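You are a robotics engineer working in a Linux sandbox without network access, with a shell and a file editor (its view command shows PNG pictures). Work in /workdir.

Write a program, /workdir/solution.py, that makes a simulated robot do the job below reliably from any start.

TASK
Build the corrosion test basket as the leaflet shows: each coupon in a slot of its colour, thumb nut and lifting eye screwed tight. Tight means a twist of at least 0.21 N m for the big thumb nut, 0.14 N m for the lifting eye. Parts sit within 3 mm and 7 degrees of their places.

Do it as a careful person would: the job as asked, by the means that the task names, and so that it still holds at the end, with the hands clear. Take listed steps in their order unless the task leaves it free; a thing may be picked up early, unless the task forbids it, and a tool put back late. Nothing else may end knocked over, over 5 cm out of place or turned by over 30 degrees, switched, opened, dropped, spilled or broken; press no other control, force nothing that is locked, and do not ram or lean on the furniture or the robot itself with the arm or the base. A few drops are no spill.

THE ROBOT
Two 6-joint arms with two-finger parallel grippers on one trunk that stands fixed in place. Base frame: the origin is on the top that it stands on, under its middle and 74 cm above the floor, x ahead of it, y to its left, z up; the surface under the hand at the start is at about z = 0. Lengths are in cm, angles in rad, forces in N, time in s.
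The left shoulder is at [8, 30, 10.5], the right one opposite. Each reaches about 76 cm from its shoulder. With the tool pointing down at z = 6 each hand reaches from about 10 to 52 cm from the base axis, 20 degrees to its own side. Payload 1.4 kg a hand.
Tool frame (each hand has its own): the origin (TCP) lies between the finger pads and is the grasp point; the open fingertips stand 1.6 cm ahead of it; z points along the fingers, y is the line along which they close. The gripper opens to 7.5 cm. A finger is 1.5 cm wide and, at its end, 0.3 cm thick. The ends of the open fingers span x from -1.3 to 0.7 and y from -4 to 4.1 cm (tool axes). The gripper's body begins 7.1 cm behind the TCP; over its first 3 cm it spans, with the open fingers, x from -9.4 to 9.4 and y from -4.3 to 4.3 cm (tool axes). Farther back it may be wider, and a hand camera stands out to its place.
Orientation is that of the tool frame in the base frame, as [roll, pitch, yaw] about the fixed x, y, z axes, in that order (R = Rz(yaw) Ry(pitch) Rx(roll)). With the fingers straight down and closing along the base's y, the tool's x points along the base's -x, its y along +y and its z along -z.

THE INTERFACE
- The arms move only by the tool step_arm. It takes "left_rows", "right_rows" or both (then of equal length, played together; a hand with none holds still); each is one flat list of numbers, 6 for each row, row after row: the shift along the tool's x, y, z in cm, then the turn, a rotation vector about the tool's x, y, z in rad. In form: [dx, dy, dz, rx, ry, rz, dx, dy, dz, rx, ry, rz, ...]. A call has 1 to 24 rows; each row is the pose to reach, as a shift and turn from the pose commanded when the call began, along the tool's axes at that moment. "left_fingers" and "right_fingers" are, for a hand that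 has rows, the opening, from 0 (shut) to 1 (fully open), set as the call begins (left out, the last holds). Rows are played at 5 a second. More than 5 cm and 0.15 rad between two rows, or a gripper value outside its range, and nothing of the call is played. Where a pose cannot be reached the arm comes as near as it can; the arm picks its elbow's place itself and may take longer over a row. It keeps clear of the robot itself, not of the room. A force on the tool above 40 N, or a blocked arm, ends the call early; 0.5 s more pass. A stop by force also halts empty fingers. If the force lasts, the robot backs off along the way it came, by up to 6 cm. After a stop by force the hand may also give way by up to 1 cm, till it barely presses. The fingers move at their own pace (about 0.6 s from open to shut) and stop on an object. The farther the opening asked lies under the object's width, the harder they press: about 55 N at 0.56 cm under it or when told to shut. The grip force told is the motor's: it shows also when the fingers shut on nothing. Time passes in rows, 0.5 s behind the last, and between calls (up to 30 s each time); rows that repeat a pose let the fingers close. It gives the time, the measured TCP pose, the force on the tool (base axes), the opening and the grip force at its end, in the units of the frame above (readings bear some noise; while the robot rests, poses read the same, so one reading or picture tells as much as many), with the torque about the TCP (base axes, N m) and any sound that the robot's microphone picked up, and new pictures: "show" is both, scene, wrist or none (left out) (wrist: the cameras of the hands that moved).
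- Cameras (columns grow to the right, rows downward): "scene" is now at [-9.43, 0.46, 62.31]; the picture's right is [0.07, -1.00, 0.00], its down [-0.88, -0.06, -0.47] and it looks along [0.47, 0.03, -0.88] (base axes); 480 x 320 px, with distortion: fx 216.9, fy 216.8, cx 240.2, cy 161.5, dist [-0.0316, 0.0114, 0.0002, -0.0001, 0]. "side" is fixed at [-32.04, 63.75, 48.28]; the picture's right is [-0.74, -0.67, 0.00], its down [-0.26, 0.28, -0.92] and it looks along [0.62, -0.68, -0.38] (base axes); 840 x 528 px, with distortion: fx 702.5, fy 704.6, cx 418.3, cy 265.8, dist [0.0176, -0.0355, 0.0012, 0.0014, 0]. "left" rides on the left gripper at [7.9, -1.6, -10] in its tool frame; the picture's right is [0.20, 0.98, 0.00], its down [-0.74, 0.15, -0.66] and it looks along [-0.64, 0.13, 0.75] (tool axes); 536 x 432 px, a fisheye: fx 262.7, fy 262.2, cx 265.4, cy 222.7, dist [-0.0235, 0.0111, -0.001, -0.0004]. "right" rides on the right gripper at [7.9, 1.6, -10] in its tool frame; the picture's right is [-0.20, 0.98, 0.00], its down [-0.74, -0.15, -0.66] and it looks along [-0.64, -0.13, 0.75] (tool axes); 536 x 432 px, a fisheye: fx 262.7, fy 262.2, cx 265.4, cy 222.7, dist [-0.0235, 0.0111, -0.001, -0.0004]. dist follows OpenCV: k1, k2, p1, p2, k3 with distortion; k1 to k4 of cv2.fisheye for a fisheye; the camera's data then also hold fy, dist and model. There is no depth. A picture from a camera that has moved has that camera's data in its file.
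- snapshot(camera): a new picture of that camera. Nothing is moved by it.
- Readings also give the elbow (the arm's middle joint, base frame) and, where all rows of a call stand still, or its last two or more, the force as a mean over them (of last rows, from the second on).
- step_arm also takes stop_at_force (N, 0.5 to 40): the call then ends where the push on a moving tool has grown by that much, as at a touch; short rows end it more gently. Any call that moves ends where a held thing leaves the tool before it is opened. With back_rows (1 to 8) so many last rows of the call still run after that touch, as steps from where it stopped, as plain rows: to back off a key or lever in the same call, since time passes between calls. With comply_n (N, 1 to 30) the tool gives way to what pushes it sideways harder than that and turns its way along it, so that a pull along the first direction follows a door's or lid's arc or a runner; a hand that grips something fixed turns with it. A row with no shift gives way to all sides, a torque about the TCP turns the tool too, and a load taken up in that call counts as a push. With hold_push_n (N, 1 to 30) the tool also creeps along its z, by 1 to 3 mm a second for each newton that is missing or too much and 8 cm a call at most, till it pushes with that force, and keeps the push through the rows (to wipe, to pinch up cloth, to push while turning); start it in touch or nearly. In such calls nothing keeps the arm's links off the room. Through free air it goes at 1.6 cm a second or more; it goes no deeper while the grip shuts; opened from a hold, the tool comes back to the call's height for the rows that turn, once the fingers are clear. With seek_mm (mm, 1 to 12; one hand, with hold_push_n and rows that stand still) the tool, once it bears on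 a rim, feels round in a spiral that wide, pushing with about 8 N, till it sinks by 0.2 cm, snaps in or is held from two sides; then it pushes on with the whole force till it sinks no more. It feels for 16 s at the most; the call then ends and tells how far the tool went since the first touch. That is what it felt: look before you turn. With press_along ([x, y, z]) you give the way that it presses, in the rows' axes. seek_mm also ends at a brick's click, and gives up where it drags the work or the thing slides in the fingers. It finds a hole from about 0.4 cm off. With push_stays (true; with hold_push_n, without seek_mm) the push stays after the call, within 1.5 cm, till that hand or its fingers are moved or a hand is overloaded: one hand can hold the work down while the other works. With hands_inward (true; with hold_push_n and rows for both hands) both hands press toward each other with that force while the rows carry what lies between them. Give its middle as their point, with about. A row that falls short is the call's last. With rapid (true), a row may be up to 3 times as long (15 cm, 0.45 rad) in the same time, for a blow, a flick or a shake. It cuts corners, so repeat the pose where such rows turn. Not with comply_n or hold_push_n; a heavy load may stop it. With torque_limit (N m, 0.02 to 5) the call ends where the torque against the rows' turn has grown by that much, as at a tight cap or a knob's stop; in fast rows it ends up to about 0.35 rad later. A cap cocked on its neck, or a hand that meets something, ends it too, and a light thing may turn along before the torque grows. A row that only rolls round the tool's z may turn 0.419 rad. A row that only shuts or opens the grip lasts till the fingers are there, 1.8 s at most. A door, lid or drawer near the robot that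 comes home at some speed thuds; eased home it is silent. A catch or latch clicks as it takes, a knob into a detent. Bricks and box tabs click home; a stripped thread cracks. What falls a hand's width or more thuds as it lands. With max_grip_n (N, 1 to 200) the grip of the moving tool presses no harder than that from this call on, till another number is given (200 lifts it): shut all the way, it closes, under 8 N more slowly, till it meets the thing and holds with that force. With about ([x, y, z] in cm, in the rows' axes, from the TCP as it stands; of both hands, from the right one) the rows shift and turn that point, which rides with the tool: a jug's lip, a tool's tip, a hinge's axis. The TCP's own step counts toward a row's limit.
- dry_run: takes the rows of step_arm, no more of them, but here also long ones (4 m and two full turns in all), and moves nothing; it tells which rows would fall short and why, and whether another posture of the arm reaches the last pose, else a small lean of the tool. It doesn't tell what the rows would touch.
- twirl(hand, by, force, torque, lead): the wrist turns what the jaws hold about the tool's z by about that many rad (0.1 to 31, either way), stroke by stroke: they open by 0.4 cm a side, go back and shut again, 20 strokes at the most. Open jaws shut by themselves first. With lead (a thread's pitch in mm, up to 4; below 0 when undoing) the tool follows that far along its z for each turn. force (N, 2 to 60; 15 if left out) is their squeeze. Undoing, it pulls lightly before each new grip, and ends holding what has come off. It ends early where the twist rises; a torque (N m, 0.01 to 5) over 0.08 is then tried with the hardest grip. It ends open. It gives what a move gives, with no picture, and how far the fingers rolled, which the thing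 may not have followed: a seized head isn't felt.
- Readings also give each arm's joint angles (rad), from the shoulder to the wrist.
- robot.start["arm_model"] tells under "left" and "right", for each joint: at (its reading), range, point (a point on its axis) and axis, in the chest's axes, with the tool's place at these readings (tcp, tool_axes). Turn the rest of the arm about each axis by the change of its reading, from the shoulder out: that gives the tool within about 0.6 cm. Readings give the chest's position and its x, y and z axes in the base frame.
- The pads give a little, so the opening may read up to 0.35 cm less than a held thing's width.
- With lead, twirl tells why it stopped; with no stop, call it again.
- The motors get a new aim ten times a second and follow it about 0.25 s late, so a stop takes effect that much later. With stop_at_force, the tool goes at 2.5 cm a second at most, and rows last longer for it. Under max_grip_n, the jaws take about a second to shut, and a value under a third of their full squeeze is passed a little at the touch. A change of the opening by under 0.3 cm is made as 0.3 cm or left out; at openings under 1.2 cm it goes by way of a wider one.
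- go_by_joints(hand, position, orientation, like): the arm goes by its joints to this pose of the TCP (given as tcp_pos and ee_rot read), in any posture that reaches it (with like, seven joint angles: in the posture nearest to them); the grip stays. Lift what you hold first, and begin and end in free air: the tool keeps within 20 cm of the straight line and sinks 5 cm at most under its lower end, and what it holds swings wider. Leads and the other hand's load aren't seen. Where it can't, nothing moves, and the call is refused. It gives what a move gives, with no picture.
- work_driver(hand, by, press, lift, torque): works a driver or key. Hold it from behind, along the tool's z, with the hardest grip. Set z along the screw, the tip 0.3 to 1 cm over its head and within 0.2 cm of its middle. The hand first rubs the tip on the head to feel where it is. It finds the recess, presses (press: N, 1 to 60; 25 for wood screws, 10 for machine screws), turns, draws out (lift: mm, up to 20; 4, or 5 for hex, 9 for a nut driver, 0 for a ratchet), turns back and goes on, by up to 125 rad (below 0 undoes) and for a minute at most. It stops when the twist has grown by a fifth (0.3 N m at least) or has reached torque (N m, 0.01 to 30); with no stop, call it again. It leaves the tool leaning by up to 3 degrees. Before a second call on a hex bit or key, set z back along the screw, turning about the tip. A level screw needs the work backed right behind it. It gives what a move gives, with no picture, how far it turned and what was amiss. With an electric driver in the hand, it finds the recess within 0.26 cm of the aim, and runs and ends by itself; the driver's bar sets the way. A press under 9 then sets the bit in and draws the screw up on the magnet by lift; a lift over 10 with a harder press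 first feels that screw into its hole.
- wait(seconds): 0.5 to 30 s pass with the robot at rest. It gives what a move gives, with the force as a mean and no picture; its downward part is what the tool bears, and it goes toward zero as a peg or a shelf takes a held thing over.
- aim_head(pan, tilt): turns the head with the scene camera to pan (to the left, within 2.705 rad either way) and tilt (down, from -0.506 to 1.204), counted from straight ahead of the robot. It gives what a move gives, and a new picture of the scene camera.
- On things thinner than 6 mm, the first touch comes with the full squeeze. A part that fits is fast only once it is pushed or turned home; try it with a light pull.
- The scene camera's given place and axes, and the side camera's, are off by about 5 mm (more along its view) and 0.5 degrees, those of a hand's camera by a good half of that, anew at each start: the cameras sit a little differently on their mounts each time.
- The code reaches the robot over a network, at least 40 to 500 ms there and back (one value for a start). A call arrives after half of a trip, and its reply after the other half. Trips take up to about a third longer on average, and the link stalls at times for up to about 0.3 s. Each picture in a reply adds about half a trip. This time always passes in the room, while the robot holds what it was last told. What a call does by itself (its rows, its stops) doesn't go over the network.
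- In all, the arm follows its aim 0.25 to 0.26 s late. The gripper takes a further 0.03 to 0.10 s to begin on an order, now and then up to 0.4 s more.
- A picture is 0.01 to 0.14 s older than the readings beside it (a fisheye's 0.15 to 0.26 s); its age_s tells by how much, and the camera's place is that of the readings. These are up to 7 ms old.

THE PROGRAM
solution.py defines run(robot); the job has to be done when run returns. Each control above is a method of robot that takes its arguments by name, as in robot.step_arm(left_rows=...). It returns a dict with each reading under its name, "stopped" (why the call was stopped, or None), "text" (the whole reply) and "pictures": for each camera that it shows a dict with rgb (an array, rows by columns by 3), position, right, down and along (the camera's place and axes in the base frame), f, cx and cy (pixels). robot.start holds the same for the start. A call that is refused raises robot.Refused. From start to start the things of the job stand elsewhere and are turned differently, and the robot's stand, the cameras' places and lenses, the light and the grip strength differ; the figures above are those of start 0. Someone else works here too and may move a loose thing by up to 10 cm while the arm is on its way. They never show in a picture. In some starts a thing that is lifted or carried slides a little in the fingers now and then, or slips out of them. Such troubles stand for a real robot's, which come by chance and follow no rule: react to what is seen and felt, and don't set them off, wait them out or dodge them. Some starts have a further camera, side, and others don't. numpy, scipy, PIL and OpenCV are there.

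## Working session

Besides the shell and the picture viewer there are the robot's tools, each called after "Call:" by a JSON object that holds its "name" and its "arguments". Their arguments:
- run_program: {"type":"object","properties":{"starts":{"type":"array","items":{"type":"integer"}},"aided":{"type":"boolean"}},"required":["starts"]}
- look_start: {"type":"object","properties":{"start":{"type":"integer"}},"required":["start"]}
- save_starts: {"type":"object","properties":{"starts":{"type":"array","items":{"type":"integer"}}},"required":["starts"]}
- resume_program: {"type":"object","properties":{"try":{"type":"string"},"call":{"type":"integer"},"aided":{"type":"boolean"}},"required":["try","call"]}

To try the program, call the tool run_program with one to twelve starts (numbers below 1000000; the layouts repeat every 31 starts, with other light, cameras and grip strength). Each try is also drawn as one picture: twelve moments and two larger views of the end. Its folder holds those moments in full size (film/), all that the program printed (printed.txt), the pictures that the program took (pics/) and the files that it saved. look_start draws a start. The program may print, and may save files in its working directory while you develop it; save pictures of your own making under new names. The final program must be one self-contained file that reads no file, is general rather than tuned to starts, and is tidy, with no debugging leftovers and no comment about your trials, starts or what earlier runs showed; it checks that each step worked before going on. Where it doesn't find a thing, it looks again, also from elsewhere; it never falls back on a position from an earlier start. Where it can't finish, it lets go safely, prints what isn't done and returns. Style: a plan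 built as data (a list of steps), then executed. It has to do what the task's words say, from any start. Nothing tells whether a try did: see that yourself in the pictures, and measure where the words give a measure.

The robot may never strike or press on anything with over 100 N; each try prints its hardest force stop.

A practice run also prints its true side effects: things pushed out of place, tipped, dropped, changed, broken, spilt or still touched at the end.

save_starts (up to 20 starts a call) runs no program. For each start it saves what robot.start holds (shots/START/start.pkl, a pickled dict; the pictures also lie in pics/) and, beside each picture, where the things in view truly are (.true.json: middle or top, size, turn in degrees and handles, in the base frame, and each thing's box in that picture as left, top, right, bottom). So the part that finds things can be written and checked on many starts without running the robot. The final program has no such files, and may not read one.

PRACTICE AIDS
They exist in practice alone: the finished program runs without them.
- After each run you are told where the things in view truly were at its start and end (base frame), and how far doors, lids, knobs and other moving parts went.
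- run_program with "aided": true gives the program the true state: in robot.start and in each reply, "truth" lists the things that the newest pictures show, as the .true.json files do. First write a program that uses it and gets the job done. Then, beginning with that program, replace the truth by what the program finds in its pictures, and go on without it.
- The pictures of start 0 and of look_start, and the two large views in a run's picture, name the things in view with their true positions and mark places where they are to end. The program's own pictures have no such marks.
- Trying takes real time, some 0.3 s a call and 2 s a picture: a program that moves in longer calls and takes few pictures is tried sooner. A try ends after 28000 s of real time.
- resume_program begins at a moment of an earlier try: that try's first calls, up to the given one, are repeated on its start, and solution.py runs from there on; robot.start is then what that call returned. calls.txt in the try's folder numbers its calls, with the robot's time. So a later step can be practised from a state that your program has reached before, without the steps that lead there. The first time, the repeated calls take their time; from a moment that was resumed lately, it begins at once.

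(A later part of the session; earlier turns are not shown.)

Call:
{"name": "run_program", "arguments": {"starts": [259,260,261,262,263,264,265,266,267,268,269,270], "aided": false}}

```text
start 259: the program ran to its end; ended at 1097 s after 591 calls; force stops 0; side effects: none; picture: runs/054_start259/film.png
truly, at the start (base frame, cm): basket foot middle [36.6, 0.0, 7.4], turned 110.0 degrees; slotted carrier middle [18.5, 9.8, 1.8], turned 75.0 degrees; keeper disc middle [40.7, 25.2, 1.2], turned -149.0 degrees; copper coupon middle [26.4, -13.8, 3.9], turned -93.0 degrees; brass coupon middle [43.2, -14.6, 3.9], turned -93.0 degrees; steel coupon middle [34.8, -14.2, 3.9], turned -93.0 degrees; copper coupon middle [39.0, -14.4, 3.9], turned -93.0 degrees; brass coupon middle [30.6, -14.0, 3.9], turned -93.0 degrees; steel coupon middle [47.4, -14.8, 3.9], turned -93.0 degrees; guard rod middle [38.7, -20.6, 4.5], turned -93.0 degrees; guard rod middle [42.9, -20.8, 4.5], turned -93.0 degrees; guard rod middle [47.1, -21.0, 4.5], turned -93.0 degrees; spacer sleeve middle [14.2, -10.5, 2.0], turned 99.0 degrees; thick washer middle [26.1, -20.0, 3.1], turned -93.0 degrees; big thumb nut middle [21.1, -7.9, 0.7], turned 2.0 degrees; lifting eye middle [13.5, -21.5, 0.8], turned 97.0 degrees
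truly, at the end (base frame, cm): basket foot middle [31.7, 6.2, 7.4], turned 123.0 degrees; slotted carrier middle [31.7, 6.2, 3.4], turned 124.0 degrees; keeper disc middle [31.7, 6.2, 10.4], turned 124.0 degrees; copper coupon middle [29.8, 9.1, 5.5], turned -56.0 degrees; brass coupon middle [35.4, 6.5, 5.5], turned -176.0 degrees; steel coupon middle [30.2, 3.0, 5.5], turned -116.0 degrees; copper coupon middle [33.7, 3.2, 5.5], turned -56.0 degrees; brass coupon middle [28.1, 5.9, 5.5], turned 4.0 degrees; steel coupon middle [33.3, 9.4, 5.5], turned -116.0 degrees; guard rod middle [27.9, 3.6, 6.1], turned 169.0 degrees; guard rod middle [35.9, 4.2, 6.1], turned 64.0 degrees; guard rod middle [31.4, 10.8, 6.1], turned 49.0 degrees; spacer sleeve middle [31.7, 6.2, 7.2], turned 148.0 degrees; thick washer middle [31.7, 6.2, 11.8], turned -161.0 degrees; big thumb nut middle [31.7, 6.2, 12.7], turned -138.0 degrees; lifting eye middle [31.7, 6.2, 16.0], turned 108.0 degrees
The basket is built, with the thumb nut and the lifting eye tight.

start 260: the program ran to its end; ended at 1240 s after 577 calls; force stops 0; side effects: none; picture: runs/054_start260/film.png
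truly, at the start (base frame, cm): basket foot middle [22.6, -7.3, 7.4], turned -151.0 degrees; slotted carrier middle [13.2, 12.5, 1.8], turned 73.0 degrees; keeper disc middle [37.4, 9.8, 1.2], turned -154.0 degrees; copper coupon middle [24.3, -27.5, 3.9], turned -90.0 degrees; brass coupon middle [41.1, -27.5, 3.9], turned -90.0 degrees; steel coupon middle [32.7, -27.5, 3.9], turned -90.0 degrees; copper coupon middle [36.9, -27.5, 3.9], turned -90.0 degrees; brass coupon middle [28.5, -27.5, 3.9], turned -90.0 degrees; steel coupon middle [45.3, -27.5, 3.9], turned -90.0 degrees; guard rod middle [36.9, -33.7, 4.5], turned -90.0 degrees; guard rod middle [41.1, -33.7, 4.5], turned -90.0 degrees; guard rod middle [45.3, -33.7, 4.5], turned -90.0 degrees; spacer sleeve middle [32.0, -38.3, 2.0], turned 25.0 degrees; thick washer middle [24.3, -33.7, 3.1], turned -90.0 degrees; big thumb nut middle [34.6, -4.1, 0.7], turned -4.0 degrees; lifting eye middle [9.8, -13.7, 0.8], turned -70.0 degrees
truly, at the end (base frame, cm): basket foot middle [22.6, -7.4, 7.4], turned -153.0 degrees; slotted carrier middle [22.6, -7.4, 3.4], turned -153.0 degrees; keeper disc middle [22.6, -7.5, 10.4], turned 87.0 degrees; copper coupon middle [19.4, -9.0, 5.5], turned -153.0 degrees; brass coupon middle [22.8, -3.8, 5.5], turned -93.0 degrees; steel coupon middle [25.6, -9.3, 5.5], turned 147.0 degrees; copper coupon middle [25.9, -6.0, 5.5], turned -153.0 degrees; brass coupon middle [22.5, -11.0, 5.5], turned -93.0 degrees; steel coupon middle [19.6, -5.4, 5.5], turned 147.0 degrees; guard rod middle [24.7, -11.5, 6.1], turned 117.0 degrees; guard rod middle [25.1, -3.5, 6.1], turned -123.0 degrees; guard rod middle [18.0, -7.2, 6.1], turned 27.0 degrees; spacer sleeve middle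 [22.6, -7.3, 7.2], turned 37.0 degrees; thick washer middle [22.6, -7.4, 11.8], turned -168.0 degrees; big thumb nut middle [22.6, -7.4, 12.7], turned -47.0 degrees; lifting eye middle [22.6, -7.4, 16.0], turned -21.0 degrees
The basket is built, with the thumb nut and the lifting eye tight.

start 261: the program ran to its end; ended at 1340 s after 638 calls; force stops 0; side effects: none; picture: runs/054_start261/film.png
truly, at the start (base frame, cm): basket foot middle [22.7, -3.2, 7.4], turned 96.0 degrees; slotted carrier middle [19.7, 16.9, 1.8], turned 48.0 degrees; keeper disc middle [43.3, 26.8, 1.2], turned 59.0 degrees; copper coupon middle [24.7, -18.3, 3.9], turned -101.0 degrees; brass coupon middle [41.3, -21.4, 3.9], turned -101.0 degrees; steel coupon middle [33.0, -19.9, 3.9], turned -101.0 degrees; copper coupon middle [37.1, -20.6, 3.9], turned -101.0 degrees; brass coupon middle [28.9, -19.1, 3.9], turned -101.0 degrees; steel coupon middle [45.4, -22.2, 3.9], turned -101.0 degrees; guard rod middle [36.0, -26.7, 4.5], turned -101.0 degrees; guard rod middle [40.1, -27.5, 4.5], turned -101.0 degrees; guard rod middle [44.3, -28.3, 4.5], turned -101.0 degrees; spacer sleeve middle [37.7, -13.1, 2.0], turned 169.0 degrees; thick washer middle [23.6, -24.4, 3.1], turned -101.0 degrees; big thumb nut middle [15.2, -18.0, 0.7], turned -34.0 degrees; lifting eye middle [38.0, 4.2, 0.8], turned -133.0 degrees
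truly, at the end (base frame, cm): basket foot middle [23.0, -3.0, 7.4], turned 92.0 degrees; slotted carrier middle [23.1, -3.0, 3.4], turned 92.0 degrees; keeper disc middle [23.1, -3.0, 10.4], turned -28.0 degrees; copper coupon middle [22.9, 0.6, 5.5], turned -88.0 degrees; brass coupon middle [26.2, -4.7, 5.5], turned 152.0 degrees; steel coupon middle [20.0, -4.9, 5.5], turned -148.0 degrees; copper coupon middle [23.0, -6.6, 5.5], turned -88.0 degrees; brass coupon middle [19.9, -1.3, 5.5], turned -28.0 degrees; steel coupon middle [26.1, -1.1, 5.5], turned -148.0 degrees; guard rod middle [18.5, -3.2, 6.1], turned 122.0 degrees; guard rod middle [25.5, -6.9, 6.1], turned -58.0 degrees; guard rod middle [25.2, 1.0, 6.1], turned -1.0 degrees; spacer sleeve middle [23.0, -3.1, 7.2], turned -83.0 degrees; thick washer middle [23.1, -3.1, 11.8], turned 166.0 degrees; big thumb nut middle [23.0, -3.0, 12.7], turned 36.0 degrees; lifting eye middle [23.0, -3.0, 16.0], turned -16.0 degrees
The basket is built, with the thumb nut and the lifting eye tight.

start 262: the program ran to its end; ended at 1114 s after 606 calls; force stops 0; side effects: none; picture: runs/054_start262/film.png
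truly, at the start (base frame, cm): basket foot middle [31.0, 3.2, 7.4], turned 107.0 degrees; slotted carrier middle [12.2, 13.8, 1.8], turned 121.0 degrees; keeper disc middle [36.4, 20.0, 1.2], turned -93.0 degrees; copper coupon middle [24.7, -10.5, 3.9], turned -89.0 degrees; brass coupon middle [41.5, -10.3, 3.9], turned -89.0 degrees; steel coupon middle [33.1, -10.4, 3.9], turned -89.0 degrees; copper coupon middle [37.3, -10.4, 3.9], turned -89.0 degrees; brass coupon middle [28.9, -10.5, 3.9], turned -89.0 degrees; steel coupon middle [45.7, -10.3, 3.9], turned -89.0 degrees; guard rod middle [37.4, -16.6, 4.5], turned -89.0 degrees; guard rod middle [41.6, -16.5, 4.5], turned -89.0 degrees; guard rod middle [45.8, -16.5, 4.5], turned -89.0 degrees; spacer sleeve middle [20.0, -0.7, 2.0], turned 115.0 degrees; thick washer middle [24.8, -16.7, 3.1], turned -89.0 degrees; big thumb nut middle [8.8, -2.4, 0.7], turned 0.0 degrees; lifting eye middle [46.5, -25.9, 0.8], turned -171.0 degrees
truly, at the end (base frame, cm): basket foot middle [25.5, 6.3, 7.4], turned 0.0 degrees; slotted carrier middle [25.5, 6.3, 3.4], turned 0.0 degrees; keeper disc middle [25.5, 6.2, 10.4], turned -121.0 degrees; copper coupon middle [29.1, 6.1, 5.5], turned 0.0 degrees; brass coupon middle [23.7, 3.3, 5.5], turned -121.0 degrees; steel coupon middle [23.8, 9.4, 5.5], turned -61.0 degrees; copper coupon middle [21.9, 6.4, 5.5], turned 0.0 degrees; brass coupon middle [27.5, 9.4, 5.5], turned -120.0 degrees; steel coupon middle [27.1, 3.1, 5.5], turned -60.0 degrees; guard rod middle [25.5, 10.9, 6.1], turned -90.0 degrees; guard rod middle [21.5, 4.1, 6.1], turned -45.0 degrees; guard rod middle [29.4, 4.0, 6.1], turned -61.0 degrees; spacer sleeve middle [25.4, 6.3, 7.2],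 turned -21.0 degrees; thick washer middle [25.5, 6.2, 11.8], turned -91.0 degrees; big thumb nut middle [25.5, 6.3, 12.7], turned 137.0 degrees; lifting eye middle [25.5, 6.3, 16.0], turned 135.0 degrees
The basket is built, with the thumb nut and the lifting eye tight.

start 263: the program ran to its end; ended at 1315 s after 626 calls; force stops 0; side effects: none; picture: runs/054_start263/film.png
truly, at the start (base frame, cm): basket foot middle [20.0, 8.5, 7.4], turned 93.0 degrees; slotted carrier middle [21.9, 30.3, 1.8], turned -107.0 degrees; keeper disc middle [37.7, 18.9, 1.2], turned -87.0 degrees; copper coupon middle [23.8, -5.8, 3.9], turned -80.0 degrees; brass coupon middle [40.4, -3.0, 3.9], turned -80.0 degrees; steel coupon middle [32.1, -4.4, 3.9], turned -80.0 degrees; copper coupon middle [36.2, -3.7, 3.9], turned -80.0 degrees; brass coupon middle [27.9, -5.1, 3.9], turned -80.0 degrees; steel coupon middle [44.5, -2.3, 3.9], turned -80.0 degrees; guard rod middle [37.3, -9.8, 4.5], turned -80.0 degrees; guard rod middle [41.4, -9.1, 4.5], turned -80.0 degrees; guard rod middle [45.5, -8.4, 4.5], turned -80.0 degrees; spacer sleeve middle [17.9, -11.8, 2.0], turned -92.0 degrees; thick washer middle [24.8, -11.9, 3.1], turned -80.0 degrees; big thumb nut middle [8.3, -2.5, 0.7], turned -176.0 degrees; lifting eye middle [12.4, 18.5, 0.8], turned -100.0 degrees
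truly, at the end (base frame, cm): basket foot middle [27.9, 6.0, 7.4], turned 59.0 degrees; slotted carrier middle [27.9, 5.9, 3.4], turned 59.0 degrees; keeper disc middle [27.9, 5.9, 10.4], turned 178.0 degrees; copper coupon middle [29.8, 8.9, 5.5], turned 59.0 degrees; brass coupon middle [29.7, 2.7, 5.5], turned -61.0 degrees; steel coupon middle [24.3, 5.8, 5.5], turned 179.0 degrees; copper coupon middle [25.9, 2.9, 5.5], turned -121.0 degrees; brass coupon middle [26.2, 9.1, 5.5], turned -61.0 degrees; steel coupon middle [31.6, 5.9, 5.5], turned 179.0 degrees; guard rod middle [24.0, 8.3, 6.1], turned -31.0 degrees; guard rod middle [27.9, 1.4, 6.1], turned 74.0 degrees; guard rod middle [32.0, 8.2, 6.1], turned -31.0 degrees; spacer sleeve middle [27.9, 6.0, 7.2], turned 147.0 degrees; thick washer middle [27.9, 6.0, 11.8], turned 179.0 degrees; big thumb nut middle [27.9, 6.0, 12.7], turned -148.0 degrees; lifting eye middle [27.9, 6.0, 16.0], turned 59.0 degrees
The basket is built, with the thumb nut and the lifting eye tight.

start 264: the program ran to its end; ended at 1188 s after 597 calls; force stops 0; side effects: none; picture: runs/054_start264/film.png
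truly, at the start (base frame, cm): basket foot middle [19.4, -10.4, 7.4], turned -172.0 degrees; slotted carrier middle [12.9, 10.4, 1.8], turned -171.0 degrees; keeper disc middle [36.1, 3.7, 1.2], turned -106.0 degrees; copper coupon middle [25.4, -29.7, 3.9], turned -84.0 degrees; brass coupon middle [42.1, -27.9, 3.9], turned -84.0 degrees; steel coupon middle [33.7, -28.8, 3.9], turned -84.0 degrees; copper coupon middle [37.9, -28.4, 3.9], turned -84.0 degrees; brass coupon middle [29.5, -29.3, 3.9], turned -84.0 degrees; steel coupon middle [46.2, -27.5, 3.9], turned -84.0 degrees; guard rod middle [38.6, -34.5, 4.5], turned -84.0 degrees; guard rod middle [42.7, -34.1, 4.5], turned -84.0 degrees; guard rod middle [46.9, -33.6, 4.5], turned -84.0 degrees; spacer sleeve middle [53.7, -33.0, 2.0], turned 73.0 degrees; thick washer middle [26.0, -35.9, 3.1], turned -84.0 degrees; big thumb nut middle [16.0, -30.1, 0.7], turned -97.0 degrees; lifting eye middle [37.0, -13.8, 0.8], turned -56.0 degrees
truly, at the end (base frame, cm): basket foot middle [17.9, -4.9, 7.4], turned -130.0 degrees; slotted carrier middle [17.9, -4.9, 3.4], turned -130.0 degrees; keeper disc middle [17.9, -4.9, 10.4], turned -130.0 degrees; copper coupon middle [15.6, -7.6, 5.5], turned 50.0 degrees; brass coupon middle [16.7, -1.6, 5.5], turned -70.0 degrees; steel coupon middle [21.4, -5.7, 5.5], turned 170.0 degrees; copper coupon middle [20.2, -2.2, 5.5], turned -130.0 degrees; brass coupon middle [19.2, -8.3, 5.5], turned 111.0 degrees; steel coupon middle [14.5, -4.1, 5.5], turned -10.0 degrees; guard rod middle [21.5, -7.9, 6.1], turned 140.0 degrees; guard rod middle [18.7, -0.4, 6.1], turned -85.0 degrees; guard rod middle [13.6, -6.5, 6.1], turned 65.0 degrees; spacer sleeve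 middle [17.9, -4.9, 7.2], turned 123.0 degrees; thick washer middle [17.9, -4.8, 11.8], turned 140.0 degrees; big thumb nut middle [17.9, -4.9, 12.7], turned -148.0 degrees; lifting eye middle [17.9, -4.9, 16.0], turned 125.0 degrees
The basket is built, with the thumb nut and the lifting eye tight.

start 265: the program ran to its end; ended at 1172 s after 618 calls; force stops 0; side effects: none; picture: runs/054_start265/film.png
truly, at the start (base frame, cm): basket foot middle [15.2, 7.3, 7.4], turned -159.0 degrees; slotted carrier middle [37.9, 14.4, 1.8], turned -5.0 degrees; keeper disc middle [41.5, 37.5, 1.2], turned 171.0 degrees; copper coupon middle [27.7, -8.7, 3.9], turned -107.0 degrees; brass coupon middle [43.8, -13.6, 3.9], turned -107.0 degrees; steel coupon middle [35.7, -11.2, 3.9], turned -107.0 degrees; copper coupon middle [39.8, -12.4, 3.9], turned -107.0 degrees; brass coupon middle [31.7, -10.0, 3.9], turned -107.0 degrees; steel coupon middle [47.8, -14.8, 3.9], turned -107.0 degrees; guard rod middle [38.0, -18.3, 4.5], turned -107.0 degrees; guard rod middle [42.0, -19.5, 4.5], turned -107.0 degrees; guard rod middle [46.0, -20.8, 4.5], turned -107.0 degrees; spacer sleeve middle [20.3, -7.9, 2.0], turned 43.0 degrees; thick washer middle [25.9, -14.7, 3.1], turned -107.0 degrees; big thumb nut middle [6.1, -12.0, 0.7], turned -110.0 degrees; lifting eye middle [37.4, -0.5, 0.8], turned -111.0 degrees
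truly, at the end (base frame, cm): basket foot middle [19.3, 6.5, 7.4], turned -171.0 degrees; slotted carrier middle [19.4, 6.4, 3.4], turned -171.0 degrees; keeper disc middle [19.4, 6.4, 10.4], turned -51.0 degrees; copper coupon middle [15.8, 5.8, 5.5], turned -170.0 degrees; brass coupon middle [20.8, 9.8, 5.5], turned -111.0 degrees; steel coupon middle [21.7, 3.7, 5.5], turned 130.0 degrees; copper coupon middle [22.9, 6.9, 5.5], turned -171.0 degrees; brass coupon middle [18.1, 3.0, 5.5], turned -110.0 degrees; steel coupon middle [17.1, 9.2, 5.5], turned -50.0 degrees; guard rod middle [20.2, 1.9, 6.1], turned 100.0 degrees; guard rod middle [22.9, 9.4, 6.1], turned 145.0 degrees; guard rod middle [15.0, 8.1, 6.1], turned 100.0 degrees; thick washer middle [19.3, 6.5, 11.8], turned 129.0 degrees; big thumb nut middle [19.3, 6.5, 12.7], turned -73.0 degrees; lifting eye middle [19.3, 6.5, 16.0], turned -171.0 degrees; port stopper middle [26.3, 59.5, 10.7], turned -90.0 degrees
The basket is built, with the thumb nut and the lifting eye tight.

start 266: the program ran to its end; ended at 1195 s after 588 calls; force stops 0; side effects: none; picture: runs/054_start266/film.png
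truly, at the start (base frame, cm): basket foot middle [14.4, 4.9, 7.4], turned -147.0 degrees; slotted carrier middle [22.4, 29.1, 1.8], turned 115.0 degrees; keeper disc middle [38.0, 28.8, 1.2], turned 168.0 degrees; copper coupon middle [20.5, -11.2, 3.9], turned -85.0 degrees; brass coupon middle [37.2, -9.8, 3.9], turned -85.0 degrees; steel coupon middle [28.9, -10.5, 3.9], turned -85.0 degrees; copper coupon middle [33.0, -10.2, 3.9], turned -85.0 degrees; brass coupon middle [24.7, -10.9, 3.9], turned -85.0 degrees; steel coupon middle [41.4, -9.5, 3.9], turned -85.0 degrees; guard rod middle [33.6, -16.3, 4.5], turned -85.0 degrees; guard rod middle [37.8, -16.0, 4.5], turned -85.0 degrees; guard rod middle [41.9, -15.6, 4.5], turned -85.0 degrees; spacer sleeve middle [14.1, -6.9, 2.0], turned -74.0 degrees; thick washer middle [21.0, -17.4, 3.1], turned -85.0 degrees; big thumb nut middle [27.0, 3.5, 0.7], turned 55.0 degrees; lifting eye middle [36.1, -1.4, 0.8], turned -128.0 degrees
truly, at the end (base frame, cm): basket foot middle [19.9, 8.7, 7.4], turned -61.0 degrees; slotted carrier middle [19.9, 8.7, 3.4], turned -60.0 degrees; keeper disc middle [19.9, 8.6, 10.4], turned 60.0 degrees; copper coupon middle [21.7, 5.5, 5.5], turned -60.0 degrees; brass coupon middle [16.2, 8.5, 5.5], turned -180.0 degrees; steel coupon middle [21.8, 11.7, 5.5], turned -120.0 degrees; copper coupon middle [18.2, 11.9, 5.5], turned -60.0 degrees; brass coupon middle [23.5, 8.7, 5.5], turned 0.0 degrees; steel coupon middle [18.1, 5.6, 5.5], turned -120.0 degrees; guard rod middle [23.8, 11.0, 6.1], turned -150.0 degrees; guard rod middle [15.9, 11.0, 6.1], turned -45.0 degrees; guard rod middle [19.9, 4.1, 6.1], turned -59.0 degrees; spacer sleeve middle [19.9, 8.7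, 7.2], turned -29.0 degrees; thick washer middle [19.9, 8.6, 11.8], turned -150.0 degrees; big thumb nut middle [19.9, 8.7, 12.7], turned -6.0 degrees; lifting eye middle [19.9, 8.7, 16.0], turned -165.0 degrees
The basket is built, with the thumb nut and the lifting eye tight.

start 267: the program ran to its end; ended at 1180 s after 561 calls; force stops 0; side effects: none; picture: runs/054_start267/film.png
truly, at the start (base frame, cm): basket foot middle [39.8, 26.1, 7.4], turned 13.0 degrees; slotted carrier middle [13.0, 11.6, 1.8], turned -163.0 degrees; keeper disc middle [41.4, 4.1, 1.2], turned -170.0 degrees; copper coupon middle [26.1, -7.8, 3.9], turned -89.0 degrees; brass coupon middle [42.9, -7.6, 3.9], turned -89.0 degrees; steel coupon middle [34.5, -7.7, 3.9], turned -89.0 degrees; copper coupon middle [38.7, -7.7, 3.9], turned -89.0 degrees; brass coupon middle [30.3, -7.8, 3.9], turned -89.0 degrees; steel coupon middle [47.1, -7.6, 3.9], turned -89.0 degrees; guard rod middle [38.7, -13.9, 4.5], turned -89.0 degrees; guard rod middle [42.9, -13.8, 4.5], turned -89.0 degrees; guard rod middle [47.1, -13.8, 4.5], turned -89.0 degrees; spacer sleeve middle [32.7, -20.3, 2.0], turned 22.0 degrees; thick washer middle [26.1, -14.0, 3.1], turned -89.0 degrees; big thumb nut middle [26.1, 10.9, 0.7], turned -75.0 degrees; lifting eye middle [19.0, -1.0, 0.8], turned -143.0 degrees
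truly, at the end (base frame, cm): basket foot middle [16.3, -10.1, 7.4], turned -91.0 degrees; slotted carrier middle [16.3, -10.0, 3.4], turned -90.0 degrees; keeper disc middle [16.2, -10.0, 10.4], turned 150.0 degrees; copper coupon middle [16.3, -13.6, 5.5], turned -90.0 degrees; brass coupon middle [13.1, -8.2, 5.5], turned -30.0 degrees; steel coupon middle [19.4, -8.3, 5.5], turned -150.0 degrees; copper coupon middle [16.1, -6.5, 5.5], turned -90.0 degrees; brass coupon middle [19.4, -11.9, 5.5], turned 150.0 degrees; steel coupon middle [13.2, -11.8, 5.5], turned -150.0 degrees; guard rod middle [20.9, -10.0, 6.1], turned -179.0 degrees; guard rod middle [14.0, -6.0, 6.1], turned -45.0 degrees; guard rod middle [14.0, -14.0, 6.1], turned -150.0 degrees; spacer sleeve middle [16.3, -10.1, 7.2], turned -39.0 degrees; thick washer middle [16.2, -10.0, 11.8], turned -120.0 degrees; big thumb nut middle [16.3, -10.1, 12.7], turned 173.0 degrees; lifting eye middle [16.3, -10.1, 16.0], turned 118.0 degrees
The basket is built, with the thumb nut and the lifting eye tight.

start 268: the program ran to its end; ended at 1281 s after 562 calls; force stops 0; side effects: none; picture: runs/054_start268/film.png
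truly, at the start (base frame, cm): basket foot middle [36.7, 15.1, 7.4], turned 73.0 degrees; slotted carrier middle [18.2, 31.2, 1.8], turned 89.0 degrees; keeper disc middle [48.9, 33.5, 1.2], turned 131.0 degrees; copper coupon middle [16.6, -7.4, 3.9], turned -87.0 degrees; brass coupon middle [33.4, -6.5, 3.9], turned -87.0 degrees; steel coupon middle [25.0, -7.0, 3.9], turned -87.0 degrees; copper coupon middle [29.2, -6.7, 3.9], turned -87.0 degrees; brass coupon middle [20.8, -7.2, 3.9], turned -87.0 degrees; steel coupon middle [37.6, -6.3, 3.9], turned -87.0 degrees; guard rod middle [29.5, -12.9, 4.5], turned -87.0 degrees; guard rod middle [33.7, -12.7, 4.5], turned -87.0 degrees; guard rod middle [37.9, -12.5, 4.5], turned -87.0 degrees; spacer sleeve middle [28.1, -22.6, 2.0], turned -156.0 degrees; thick washer middle [16.9, -13.6, 3.1], turned -87.0 degrees; big thumb nut middle [31.5, 3.1, 0.7], turned 129.0 degrees; lifting eye middle [22.6, 1.7, 0.8], turned 57.0 degrees
truly, at the end (base frame, cm): basket foot middle [20.0, 12.2, 7.4], turned -15.0 degrees; slotted carrier middle [20.0, 12.3, 3.4], turned -15.0 degrees; keeper disc middle [19.9, 12.2, 10.4], turned -15.0 degrees; brass coupon middle [17.5, 9.7, 5.5], turned -135.0 degrees; steel coupon middle [19.3, 15.8, 5.5], turned -75.0 degrees; copper coupon middle [16.5, 13.2, 5.5], turned -15.0 degrees; brass coupon middle [22.6, 14.9, 5.5], turned 45.0 degrees; steel coupon middle [20.9, 8.8, 5.5], turned -75.0 degrees; guard rod middle [21.2, 16.7, 6.1], turned 150.0 degrees; guard rod middle [15.5, 11.1, 6.1], turned -45.0 degrees; guard rod middle [23.3, 9.1, 6.1], turned -75.0 degrees; spacer sleeve middle [20.0, 12.2, 7.2], turned -126.0 degrees; thick washer middle [20.0, 12.2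, 11.8], turned -105.0 degrees; big thumb nut middle [20.0, 12.2, 12.7], turned 105.0 degrees; lifting eye middle [20.0, 12.2, 16.0], turned -163.0 degrees; port stopper middle [26.3, 59.5, 10.7], turned -90.0 degrees
The basket is built, with the thumb nut and the lifting eye tight.

start 269: the program ran to its end; ended at 1138 s after 619 calls; force stops 0; side effects: none; picture: runs/054_start269/film.png
truly, at the start (base frame, cm): basket foot middle [25.5, 1.8, 7.4], turned -77.0 degrees; slotted carrier middle [17.9, 17.8, 1.8], turned 82.0 degrees; keeper disc middle [39.9, 21.0, 1.2], turned 1.0 degrees; copper coupon middle [21.5, -16.3, 3.9], turned -118.0 degrees; brass coupon middle [36.4, -24.1, 3.9], turned -118.0 degrees; steel coupon middle [29.0, -20.2, 3.9], turned -118.0 degrees; copper coupon middle [32.7, -22.1, 3.9], turned -118.0 degrees; brass coupon middle [25.2, -18.3, 3.9], turned -118.0 degrees; steel coupon middle [40.1, -26.0, 3.9], turned -118.0 degrees; guard rod middle [29.8, -27.6, 4.5], turned -118.0 degrees; guard rod middle [33.5, -29.6, 4.5], turned -118.0 degrees; guard rod middle [37.3, -31.5, 4.5], turned -118.0 degrees; spacer sleeve middle [17.6, -8.7, 2.0], turned -90.0 degrees; thick washer middle [18.6, -21.8, 3.1], turned -118.0 degrees; big thumb nut middle [45.8, -1.0, 0.7], turned 35.0 degrees; lifting eye middle [38.0, -5.5, 0.8], turned -30.0 degrees
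truly, at the end (base frame, cm): basket foot middle [25.6, 1.8, 7.4], turned -79.0 degrees; slotted carrier middle [25.7, 1.9, 3.4], turned -79.0 degrees; keeper disc middle [25.6, 1.8, 10.4], turned -79.0 degrees; copper coupon middle [26.4, -1.7, 5.5], turned -79.0 degrees; brass coupon middle [22.3, 3.0, 5.5], turned -19.0 degrees; steel coupon middle [28.4, 4.2, 5.5], turned -139.0 degrees; copper coupon middle [24.8, 5.4, 5.5], turned -79.0 degrees; brass coupon middle [29.1, 0.7, 5.5], turned 161.0 degrees; steel coupon middle [22.9, -0.5, 5.5], turned -139.0 degrees; guard rod middle [30.2, 2.8, 6.1], turned -169.0 degrees; guard rod middle [22.7, 5.3, 6.1], turned -48.0 degrees; guard rod middle [24.2, -2.5, 6.1], turned -139.0 degrees; spacer sleeve middle [25.7, 1.9, 7.2], turned -154.0 degrees; thick washer middle [25.6, 1.8, 11.8], turned -169.0 degrees; big thumb nut middle [25.6, 1.8, 12.7], turned -57.0 degrees; lifting eye middle [25.6, 1.8, 16.0], turned 130.0 degrees
The basket is built, with the thumb nut and the lifting eye tight.

start 270: the program ran to its end; ended at 1282 s after 640 calls; force stops 0; side effects: none; picture: runs/054_start270/film.png
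truly, at the start (base frame, cm): basket foot middle [13.1, 11.7, 7.4], turned 86.0 degrees; slotted carrier middle [35.2, 18.5, 1.8], turned -91.0 degrees; keeper disc middle [17.7, 33.2, 1.2], turned 2.0 degrees; copper coupon middle [22.0, -6.8, 3.9], turned -90.0 degrees; brass coupon middle [38.8, -6.9, 3.9], turned -90.0 degrees; steel coupon middle [30.4, -6.8, 3.9], turned -90.0 degrees; copper coupon middle [34.6, -6.8, 3.9], turned -90.0 degrees; brass coupon middle [26.2, -6.8, 3.9], turned -90.0 degrees; steel coupon middle [43.0, -6.9, 3.9], turned -90.0 degrees; guard rod middle [34.6, -13.0, 4.5], turned -90.0 degrees; guard rod middle [38.8, -13.1, 4.5], turned -90.0 degrees; guard rod middle [43.0, -13.1, 4.5], turned -90.0 degrees; spacer sleeve middle [47.4, -19.1, 2.0], turned 16.0 degrees; thick washer middle [22.0, -13.0, 3.1], turned -90.0 degrees; big thumb nut middle [28.7, 8.0, 0.7], turned 79.0 degrees; lifting eye middle [49.2, -23.9, 0.8], turned 93.0 degrees
truly, at the end (base frame, cm): basket foot middle [19.6, 9.3, 7.4], turned 66.0 degrees; slotted carrier middle [19.6, 9.3, 3.4], turned 66.0 degrees; keeper disc middle [19.7, 9.2, 10.4], turned 66.0 degrees; copper coupon middle [21.1, 12.5, 5.5], turned -114.0 degrees; brass coupon middle [21.7, 6.4, 5.5], turned -54.0 degrees; steel coupon middle [16.0, 8.9, 5.5], turned 6.0 degrees; copper coupon middle [18.1, 5.9, 5.5], turned -114.0 degrees; brass coupon middle [17.5, 12.2, 5.5], turned -54.0 degrees; steel coupon middle [23.2, 9.7, 5.5], turned -174.0 degrees; guard rod middle [15.4, 11.2, 6.1], turned -24.0 degrees; guard rod middle [20.1, 4.7, 6.1], turned 96.0 degrees; guard rod middle [23.3, 12.0, 6.1], turned -24.0 degrees; spacer sleeve middle [19.7, 9.3, 7.2], turned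 52.0 degrees; thick washer middle [19.7, 9.2, 11.8], turned -24.0 degrees; big thumb nut middle [19.6, 9.3, 12.7], turned 120.0 degrees; lifting eye middle [19.6, 9.3, 16.0], turned 151.0 degrees
The basket is built, with the thumb nut and the lifting eye tight.
```

```bash
cd /workdir; cmp solution.py scratch/solution_054.py && echo same; ls runs/054_start268 runs/054_start268/pics | head -150; sed -n 1,40p tools/mont.py
```

```text
same
runs/054_start268:
calls.txt
film
film.png
pics
printed.txt
solution.py

runs/054_start268/pics:
000_left.json
000_left.png
000_right.json
000_right.png
000_scene.json
000_scene.png
000_side.json
000_side.png
001_left.json
001_left.png
005_right.json
005_right.png
009_scene.json
009_scene.png
010_scene.json
010_scene.png
014_left.json
014_left.png
017_left.json
017_left.png
019_left.json
019_left.png
022_left.json
022_left.png
025_left.json
025_left.png
027_left.json
027_left.png
034_right.json
034_right.png
037_right.json
037_right.png
038_scene.json
038_scene.png
040_right.json
040_right.png
047_left.json
047_left.png
056_left.json
056_left.png
064_left.json
064_left.png
065_scene.json
065_scene.png
069_left.json
069_left.png
076_left.json
076_left.png
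094_left.json
094_left.png
095_scene.json
095_scene.png
098_left.json
098_left.png
104_left.json
104_left.png
116_left.json
116_left.png
117_scene.json
117_scene.png
119_left.json
119_left.png
125_left.json
125_left.png
136_left.json
136_left.png
137_scene.json
137_scene.png
139_left.json
139_left.png
146_left.json
146_left.png
155_left.json
155_left.png
156_scene.json
156_scene.png
162_right.json
162_right.png
168_right.json
168_right.png
179_right.json
179_right.png
180_scene.json
180_scene.png
187_left.json
187_left.png
192_left.json
192_left.png
202_left.json
202_left.png
203_scene.json
203_scene.png
205_left.json
205_left.png
213_left.json
213_left.png
223_left.json
223_left.png
226_left.json
226_left.png
227_scene.json
227_scene.png
229_left.json
229_left.png
235_left.json
235_left.png
245_left.json
245_left.png
246_scene.json
246_scene.png
248_left.json
248_left.png
254_left.json
254_left.png
265_left.json
265_left.png
268_left.json
268_left.png
269_scene.json
269_scene.png
275_right.json
275_right.png
282_right.json
282_right.png
292_right.json
292_right.png
293_scene.json
293_scene.png
296_right.json
296_right.png
302_right.json
302_right.png
313_right.json
313_right.png
314_scene.json
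314_scene.png
319_left.json
319_left.png
326_left.json
326_left.png
338_left.json
import sys
from PIL import Image
# usage: mont.py out cols scale x0,y0,x1,y1|- files...
out,cols,sc,box=sys.argv[1],int(sys.argv[2]),float(sys.argv[3]),sys.argv[4]
ims=[Image.open(f).convert('RGB') for f in sys.argv[5:]]
if box!='-': ims=[i.crop(tuple(map(int,box.split(',')))) for i in ims]
ims=[i.resize((int(i.width*sc),int(i.height*sc)),Image.BICUBIC) for i in ims]
w=max(i.width for i in ims);h=max(i.height for i in ims)
W=Image.new('RGB',(w*cols,h*((len(ims)+cols-1)//cols)))
for k,i in enumerate(ims): W.paste(i,(w*(k%cols),h*(k//cols)))
W.save(out)
```

```bash
cd /workdir; ls runs/054_start265/pics | tr '\n' ' '; ls runs/054_start265/film; cat runs/054_start265/printed.txt; cat runs/054_start268/printed.txt
```

```text
000_left.json 000_left.png 000_right.json 000_right.png 000_scene.json 000_scene.png 000_side.json 000_side.png 001_left.json 001_left.png 005_right.json 005_right.png 006_right.json 006_right.png 010_scene.json 010_scene.png 011_scene.json 011_scene.png 015_left.json 015_left.png 017_left.json 017_left.png 020_left.json 020_left.png 022_left.json 022_left.png 025_left.json 025_left.png 027_left.json 027_left.png 035_right.json 035_right.png 036_scene.json 036_scene.png 043_left.json 043_left.png 050_right.json 050_right.png 051_scene.json 051_scene.png 058_left.json 058_left.png 066_left.json 066_left.png 073_left.json 073_left.png 074_scene.json 074_scene.png 076_left.json 076_left.png 084_left.json 084_left.png 101_left.json 101_left.png 102_scene.json 102_scene.png 106_left.json 106_left.png 115_left.json 115_left.png 122_left.json 122_left.png 147_left.json 147_left.png 148_scene.json 148_scene.png 151_left.json 151_left.png 157_left.json 157_left.png 168_left.json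 168_left.png 169_scene.json 169_scene.png 176_right.json 176_right.png 182_right.json 182_right.png 191_right.json 191_right.png 204_right.json 204_right.png 205_scene.json 205_scene.png 207_right.json 207_right.png 213_right.json 213_right.png 222_right.json 222_right.png 223_scene.json 223_scene.png 225_right.json 225_right.png 231_right.json 231_right.png 242_right.json 242_right.png 243_scene.json 243_scene.png 245_right.json 245_right.png 250_right.json 250_right.png 259_right.json 259_right.png 269_right.json 269_right.png 270_scene.json 270_scene.png 272_right.json 272_right.png 277_right.json 277_right.png 287_right.json 287_right.png 288_scene.json 288_scene.png 290_right.json 290_right.png 297_right.json 297_right.png 306_right.json 306_right.png 307_scene.json 307_scene.png 310_right.json 310_right.png 316_right.json 316_right.png 326_right.json 326_right.png 327_scene.json 327_scene.png 329_right.json 329_right.png 337_right.json 337_right.png 348_right.json 348_right.png 349_scene.json 349_scene.png 355_left.json 355_left.png 364_left.json 364_left.png 377_left.json 377_left.png 378_scene.json 378_scene.png 384_right.json 384_right.png 393_right.json 393_right.png 402_right.json 402_right.png 403_scene.json 403_scene.png 409_left.json 409_left.png 415_left.json 415_left.png 424_left.json 424_left.png 426_left.json 426_left.png 547_left.json 547_left.png 548_scene.json 548_scene.png 554_right.json 554_right.png 561_right.json 561_right.png 569_right.json 569_right.png 577_left.json 577_left.png 664_left.json 664_left.png 00_0s.png
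01_41s.png
02_97s.png
03_162s.png
04_256s.png
05_367s.png
06_500s.png
07_565s.png
08_668s.png
09_799s.png
10_956s.png
11_1172s.png
The basket is built, with the thumb nut and the lifting eye tight.
The basket is built, with the thumb nut and the lifting eye tight.
```

```bash
cd /workdir; ls runs/054_start268/pics/*.png | xargs -n1 basename | tail -40 | tr '\n' ' '; ls runs/054_start268/film; P=runs/054_start268/pics; python tools/mont.py scratch/m268.png 3 1.0 - $P/292_right.png $P/313_right.png $P/326_left.png $P/338_left.png $P/265_left.png $P/245_left.png; P=runs/054_start265/pics; python tools/mont.py scratch/m265.png 3 1.0 - $P/101_left.png $P/122_left.png $P/147_left.png $P/326_right.png $P/348_right.png $P/364_left.png
```

```text
213_left.png 223_left.png 226_left.png 227_scene.png 229_left.png 235_left.png 245_left.png 246_scene.png 248_left.png 254_left.png 265_left.png 268_left.png 269_scene.png 275_right.png 282_right.png 292_right.png 293_scene.png 296_right.png 302_right.png 313_right.png 314_scene.png 319_left.png 326_left.png 338_left.png 339_scene.png 341_left.png 347_left.png 356_left.png 357_scene.png 359_left.png 364_left.png 371_left.png 374_left.png 495_left.png 496_scene.png 501_right.png 508_right.png 517_right.png 523_left.png 606_left.png 00_0s.png
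01_46s.png
02_116s.png
03_165s.png
04_248s.png
05_365s.png
06_509s.png
07_655s.png
08_768s.png
09_899s.png
10_1088s.png
11_1281s.png
```

View /workdir/scratch/m268.png

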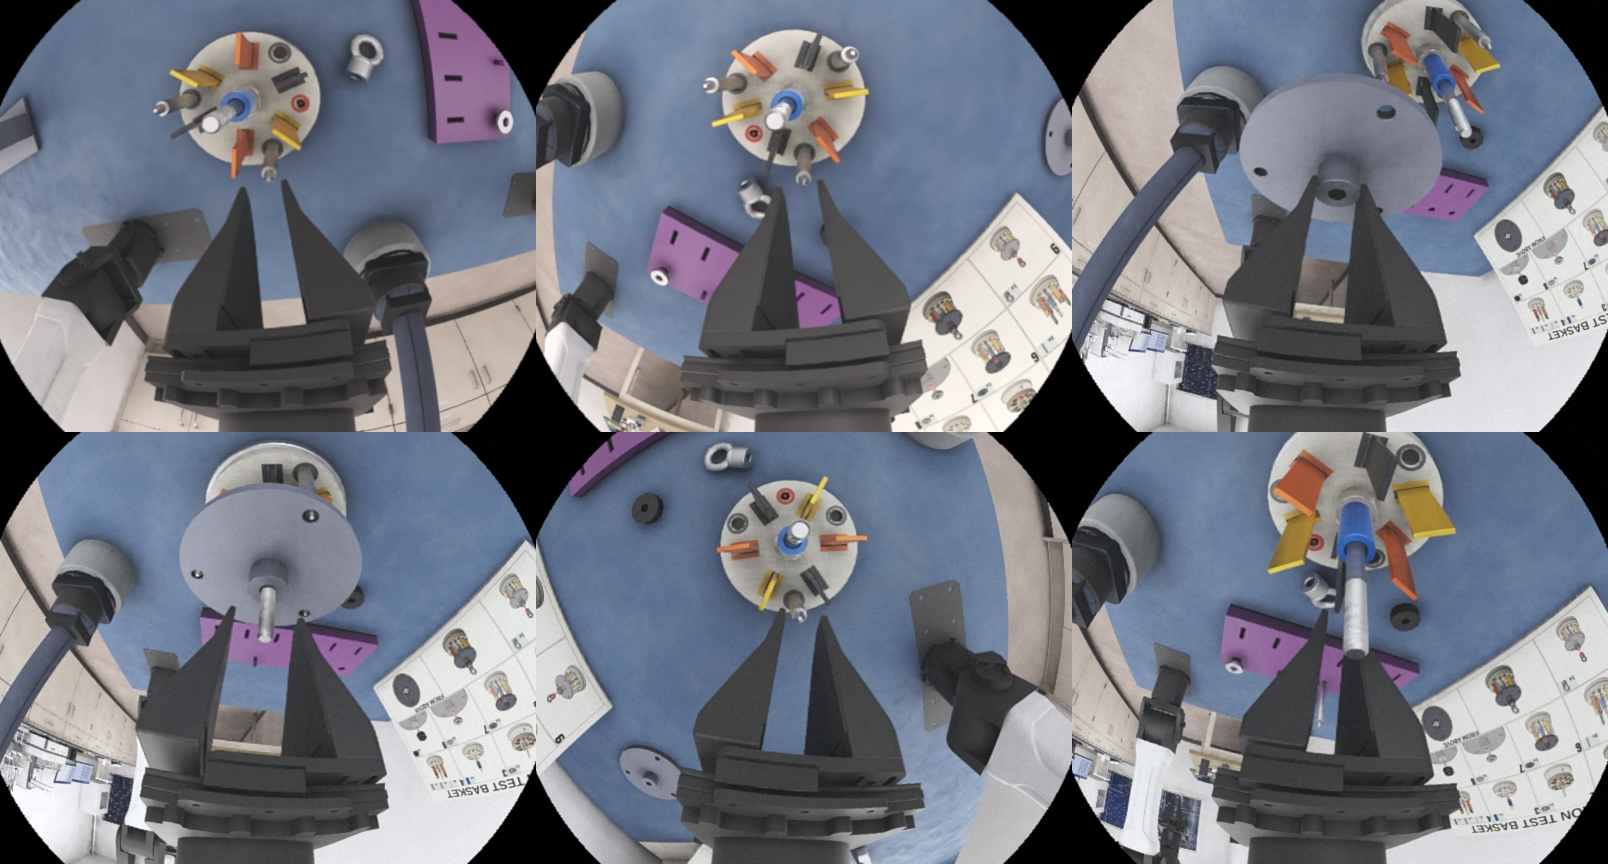

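View /workdir/scratch/m265.png

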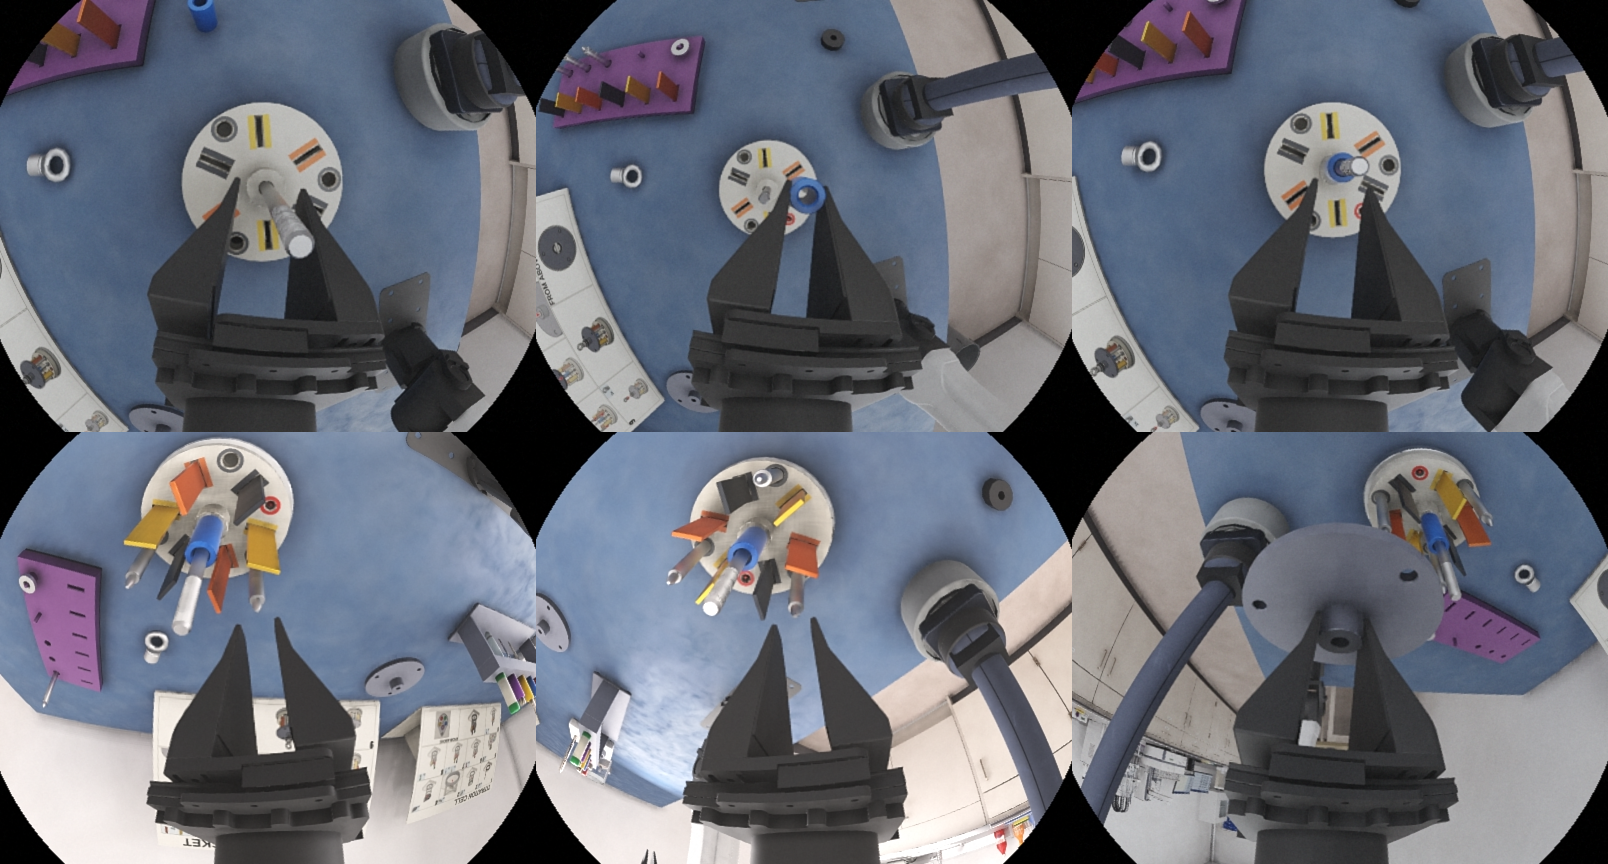

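```bash
cd /workdir; sed -n 1,12p runs/054_start265/calls.txt | cut -c1-260; echo ...; for d in runs/054_start2*; do echo "$d calls $(wc -l < $d/calls.txt)"; done; cat runs/054_start2*/calls.txt | grep -o -i -E "stopp?ed[^,;]*|left the[^,;]*|thud[^,;]*" | sort | uniq -c | sort -rn | head -20
```

```text
1 0.1 s snapshot
2 2.1 s step_arm
3 7.1 s step_arm
4 7.2 s snapshot
5 7.3 s snapshot
6 9.4 s step_arm
7 14.4 s step_arm
8 15.6 s aim_head
9 15.7 s snapshot
10 21.7 s step_arm
11 22.5 s step_arm
12 22.6 s snapshot
...
runs/054_start259 calls 591
runs/054_start260 calls 577
runs/054_start261 calls 638
runs/054_start262 calls 606
runs/054_start263 calls 626
runs/054_start264 calls 597
runs/054_start265 calls 618
runs/054_start266 calls 588
runs/054_start267 calls 561
runs/054_start268 calls 562
runs/054_start269 calls 619
runs/054_start270 calls 640
```

```bash
cd /workdir; for d in runs/054_start2*; do echo "$d scene pics: $(ls $d/pics/*scene.png | wc -l)  hand pics: $(ls $d/pics/*left.png $d/pics/*right.png | wc -l)"; done
```

```text
runs/054_start259 scene pics: 19  hand pics: 68
runs/054_start260 scene pics: 20  hand pics: 65
runs/054_start261 scene pics: 22  hand pics: 71
runs/054_start262 scene pics: 20  hand pics: 70
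runs/054_start263 scene pics: 24  hand pics: 74
runs/054_start264 scene pics: 20  hand pics: 72
runs/054_start265 scene pics: 20  hand pics: 69
runs/054_start266 scene pics: 19  hand pics: 67
runs/054_start267 scene pics: 20  hand pics: 66
runs/054_start268 scene pics: 19  hand pics: 67
runs/054_start269 scene pics: 20  hand pics: 67
runs/054_start270 scene pics: 20  hand pics: 72
```

```bash
cd /workdir; for s in 261 263; do P=runs/054_start$s/pics; python tools/mont.py scratch/h$s.png 10 0.37 - $(ls $P/*left.png $P/*right.png | sort | tail -n +11); ls $P/*.png | xargs -n1 basename | sed 's/.png//' | tr '\n' ' '; echo; done
```

```text
000_left 000_right 000_scene 000_side 001_left 005_right 009_scene 010_scene 014_left 017_left 019_left 022_left 029_right 032_right 034_right 037_right 038_scene 039_scene 046_left 054_left 076_left 077_scene 082_left 093_left 103_left 131_left 144_left 145_scene 152_right 159_right 167_right 168_scene 170_right 175_right 184_right 185_scene 187_right 192_right 203_right 204_scene 206_right 211_right 220_right 221_scene 223_right 228_right 238_right 239_scene 241_right 248_right 259_right 265_left 266_scene 271_right 278_right 286_right 287_scene 290_right 295_right 306_right 307_scene 309_right 315_right 325_right 326_scene 331_left 340_left 355_left 356_scene 361_right 367_right 377_right 378_scene 384_left 388_scene 394_right 401_right 409_right 417_right 423_left 544_left 545_scene 550_right 551_scene 556_left 564_left 570_left 571_scene 573_left 580_left 587_left 596_left 599_left 685_left 
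000_left 000_right 000_scene 000_side 001_left 005_right 009_scene 010_scene 014_left 017_left 019_left 022_left 025_left 028_left 030_left 038_right 039_scene 042_right 052_right 060_right 061_scene 068_left 076_left 094_left 095_scene 101_right 109_right 120_right 121_scene 128_left 135_left 144_left 154_left 155_scene 161_right 168_right 179_right 180_scene 182_right 189_right 199_right 200_scene 205_left 211_left 222_left 223_scene 225_left 231_left 241_left 242_scene 247_right 254_right 265_right 266_scene 269_right 275_right 286_right 287_scene 289_right 297_right 308_right 310_right 311_scene 313_right 318_right 326_right 327_scene 332_left 337_left 351_left 352_scene 354_left 362_left 369_left 378_left 379_scene 382_left 387_right 388_scene 392_scene 393_scene 396_right 398_right 399_scene 406_left 413_left 423_left 426_left 545_left 546_scene 548_left 554_left 560_left 561_scene 564_left 572_left 582_left 585_left 672_left 
```

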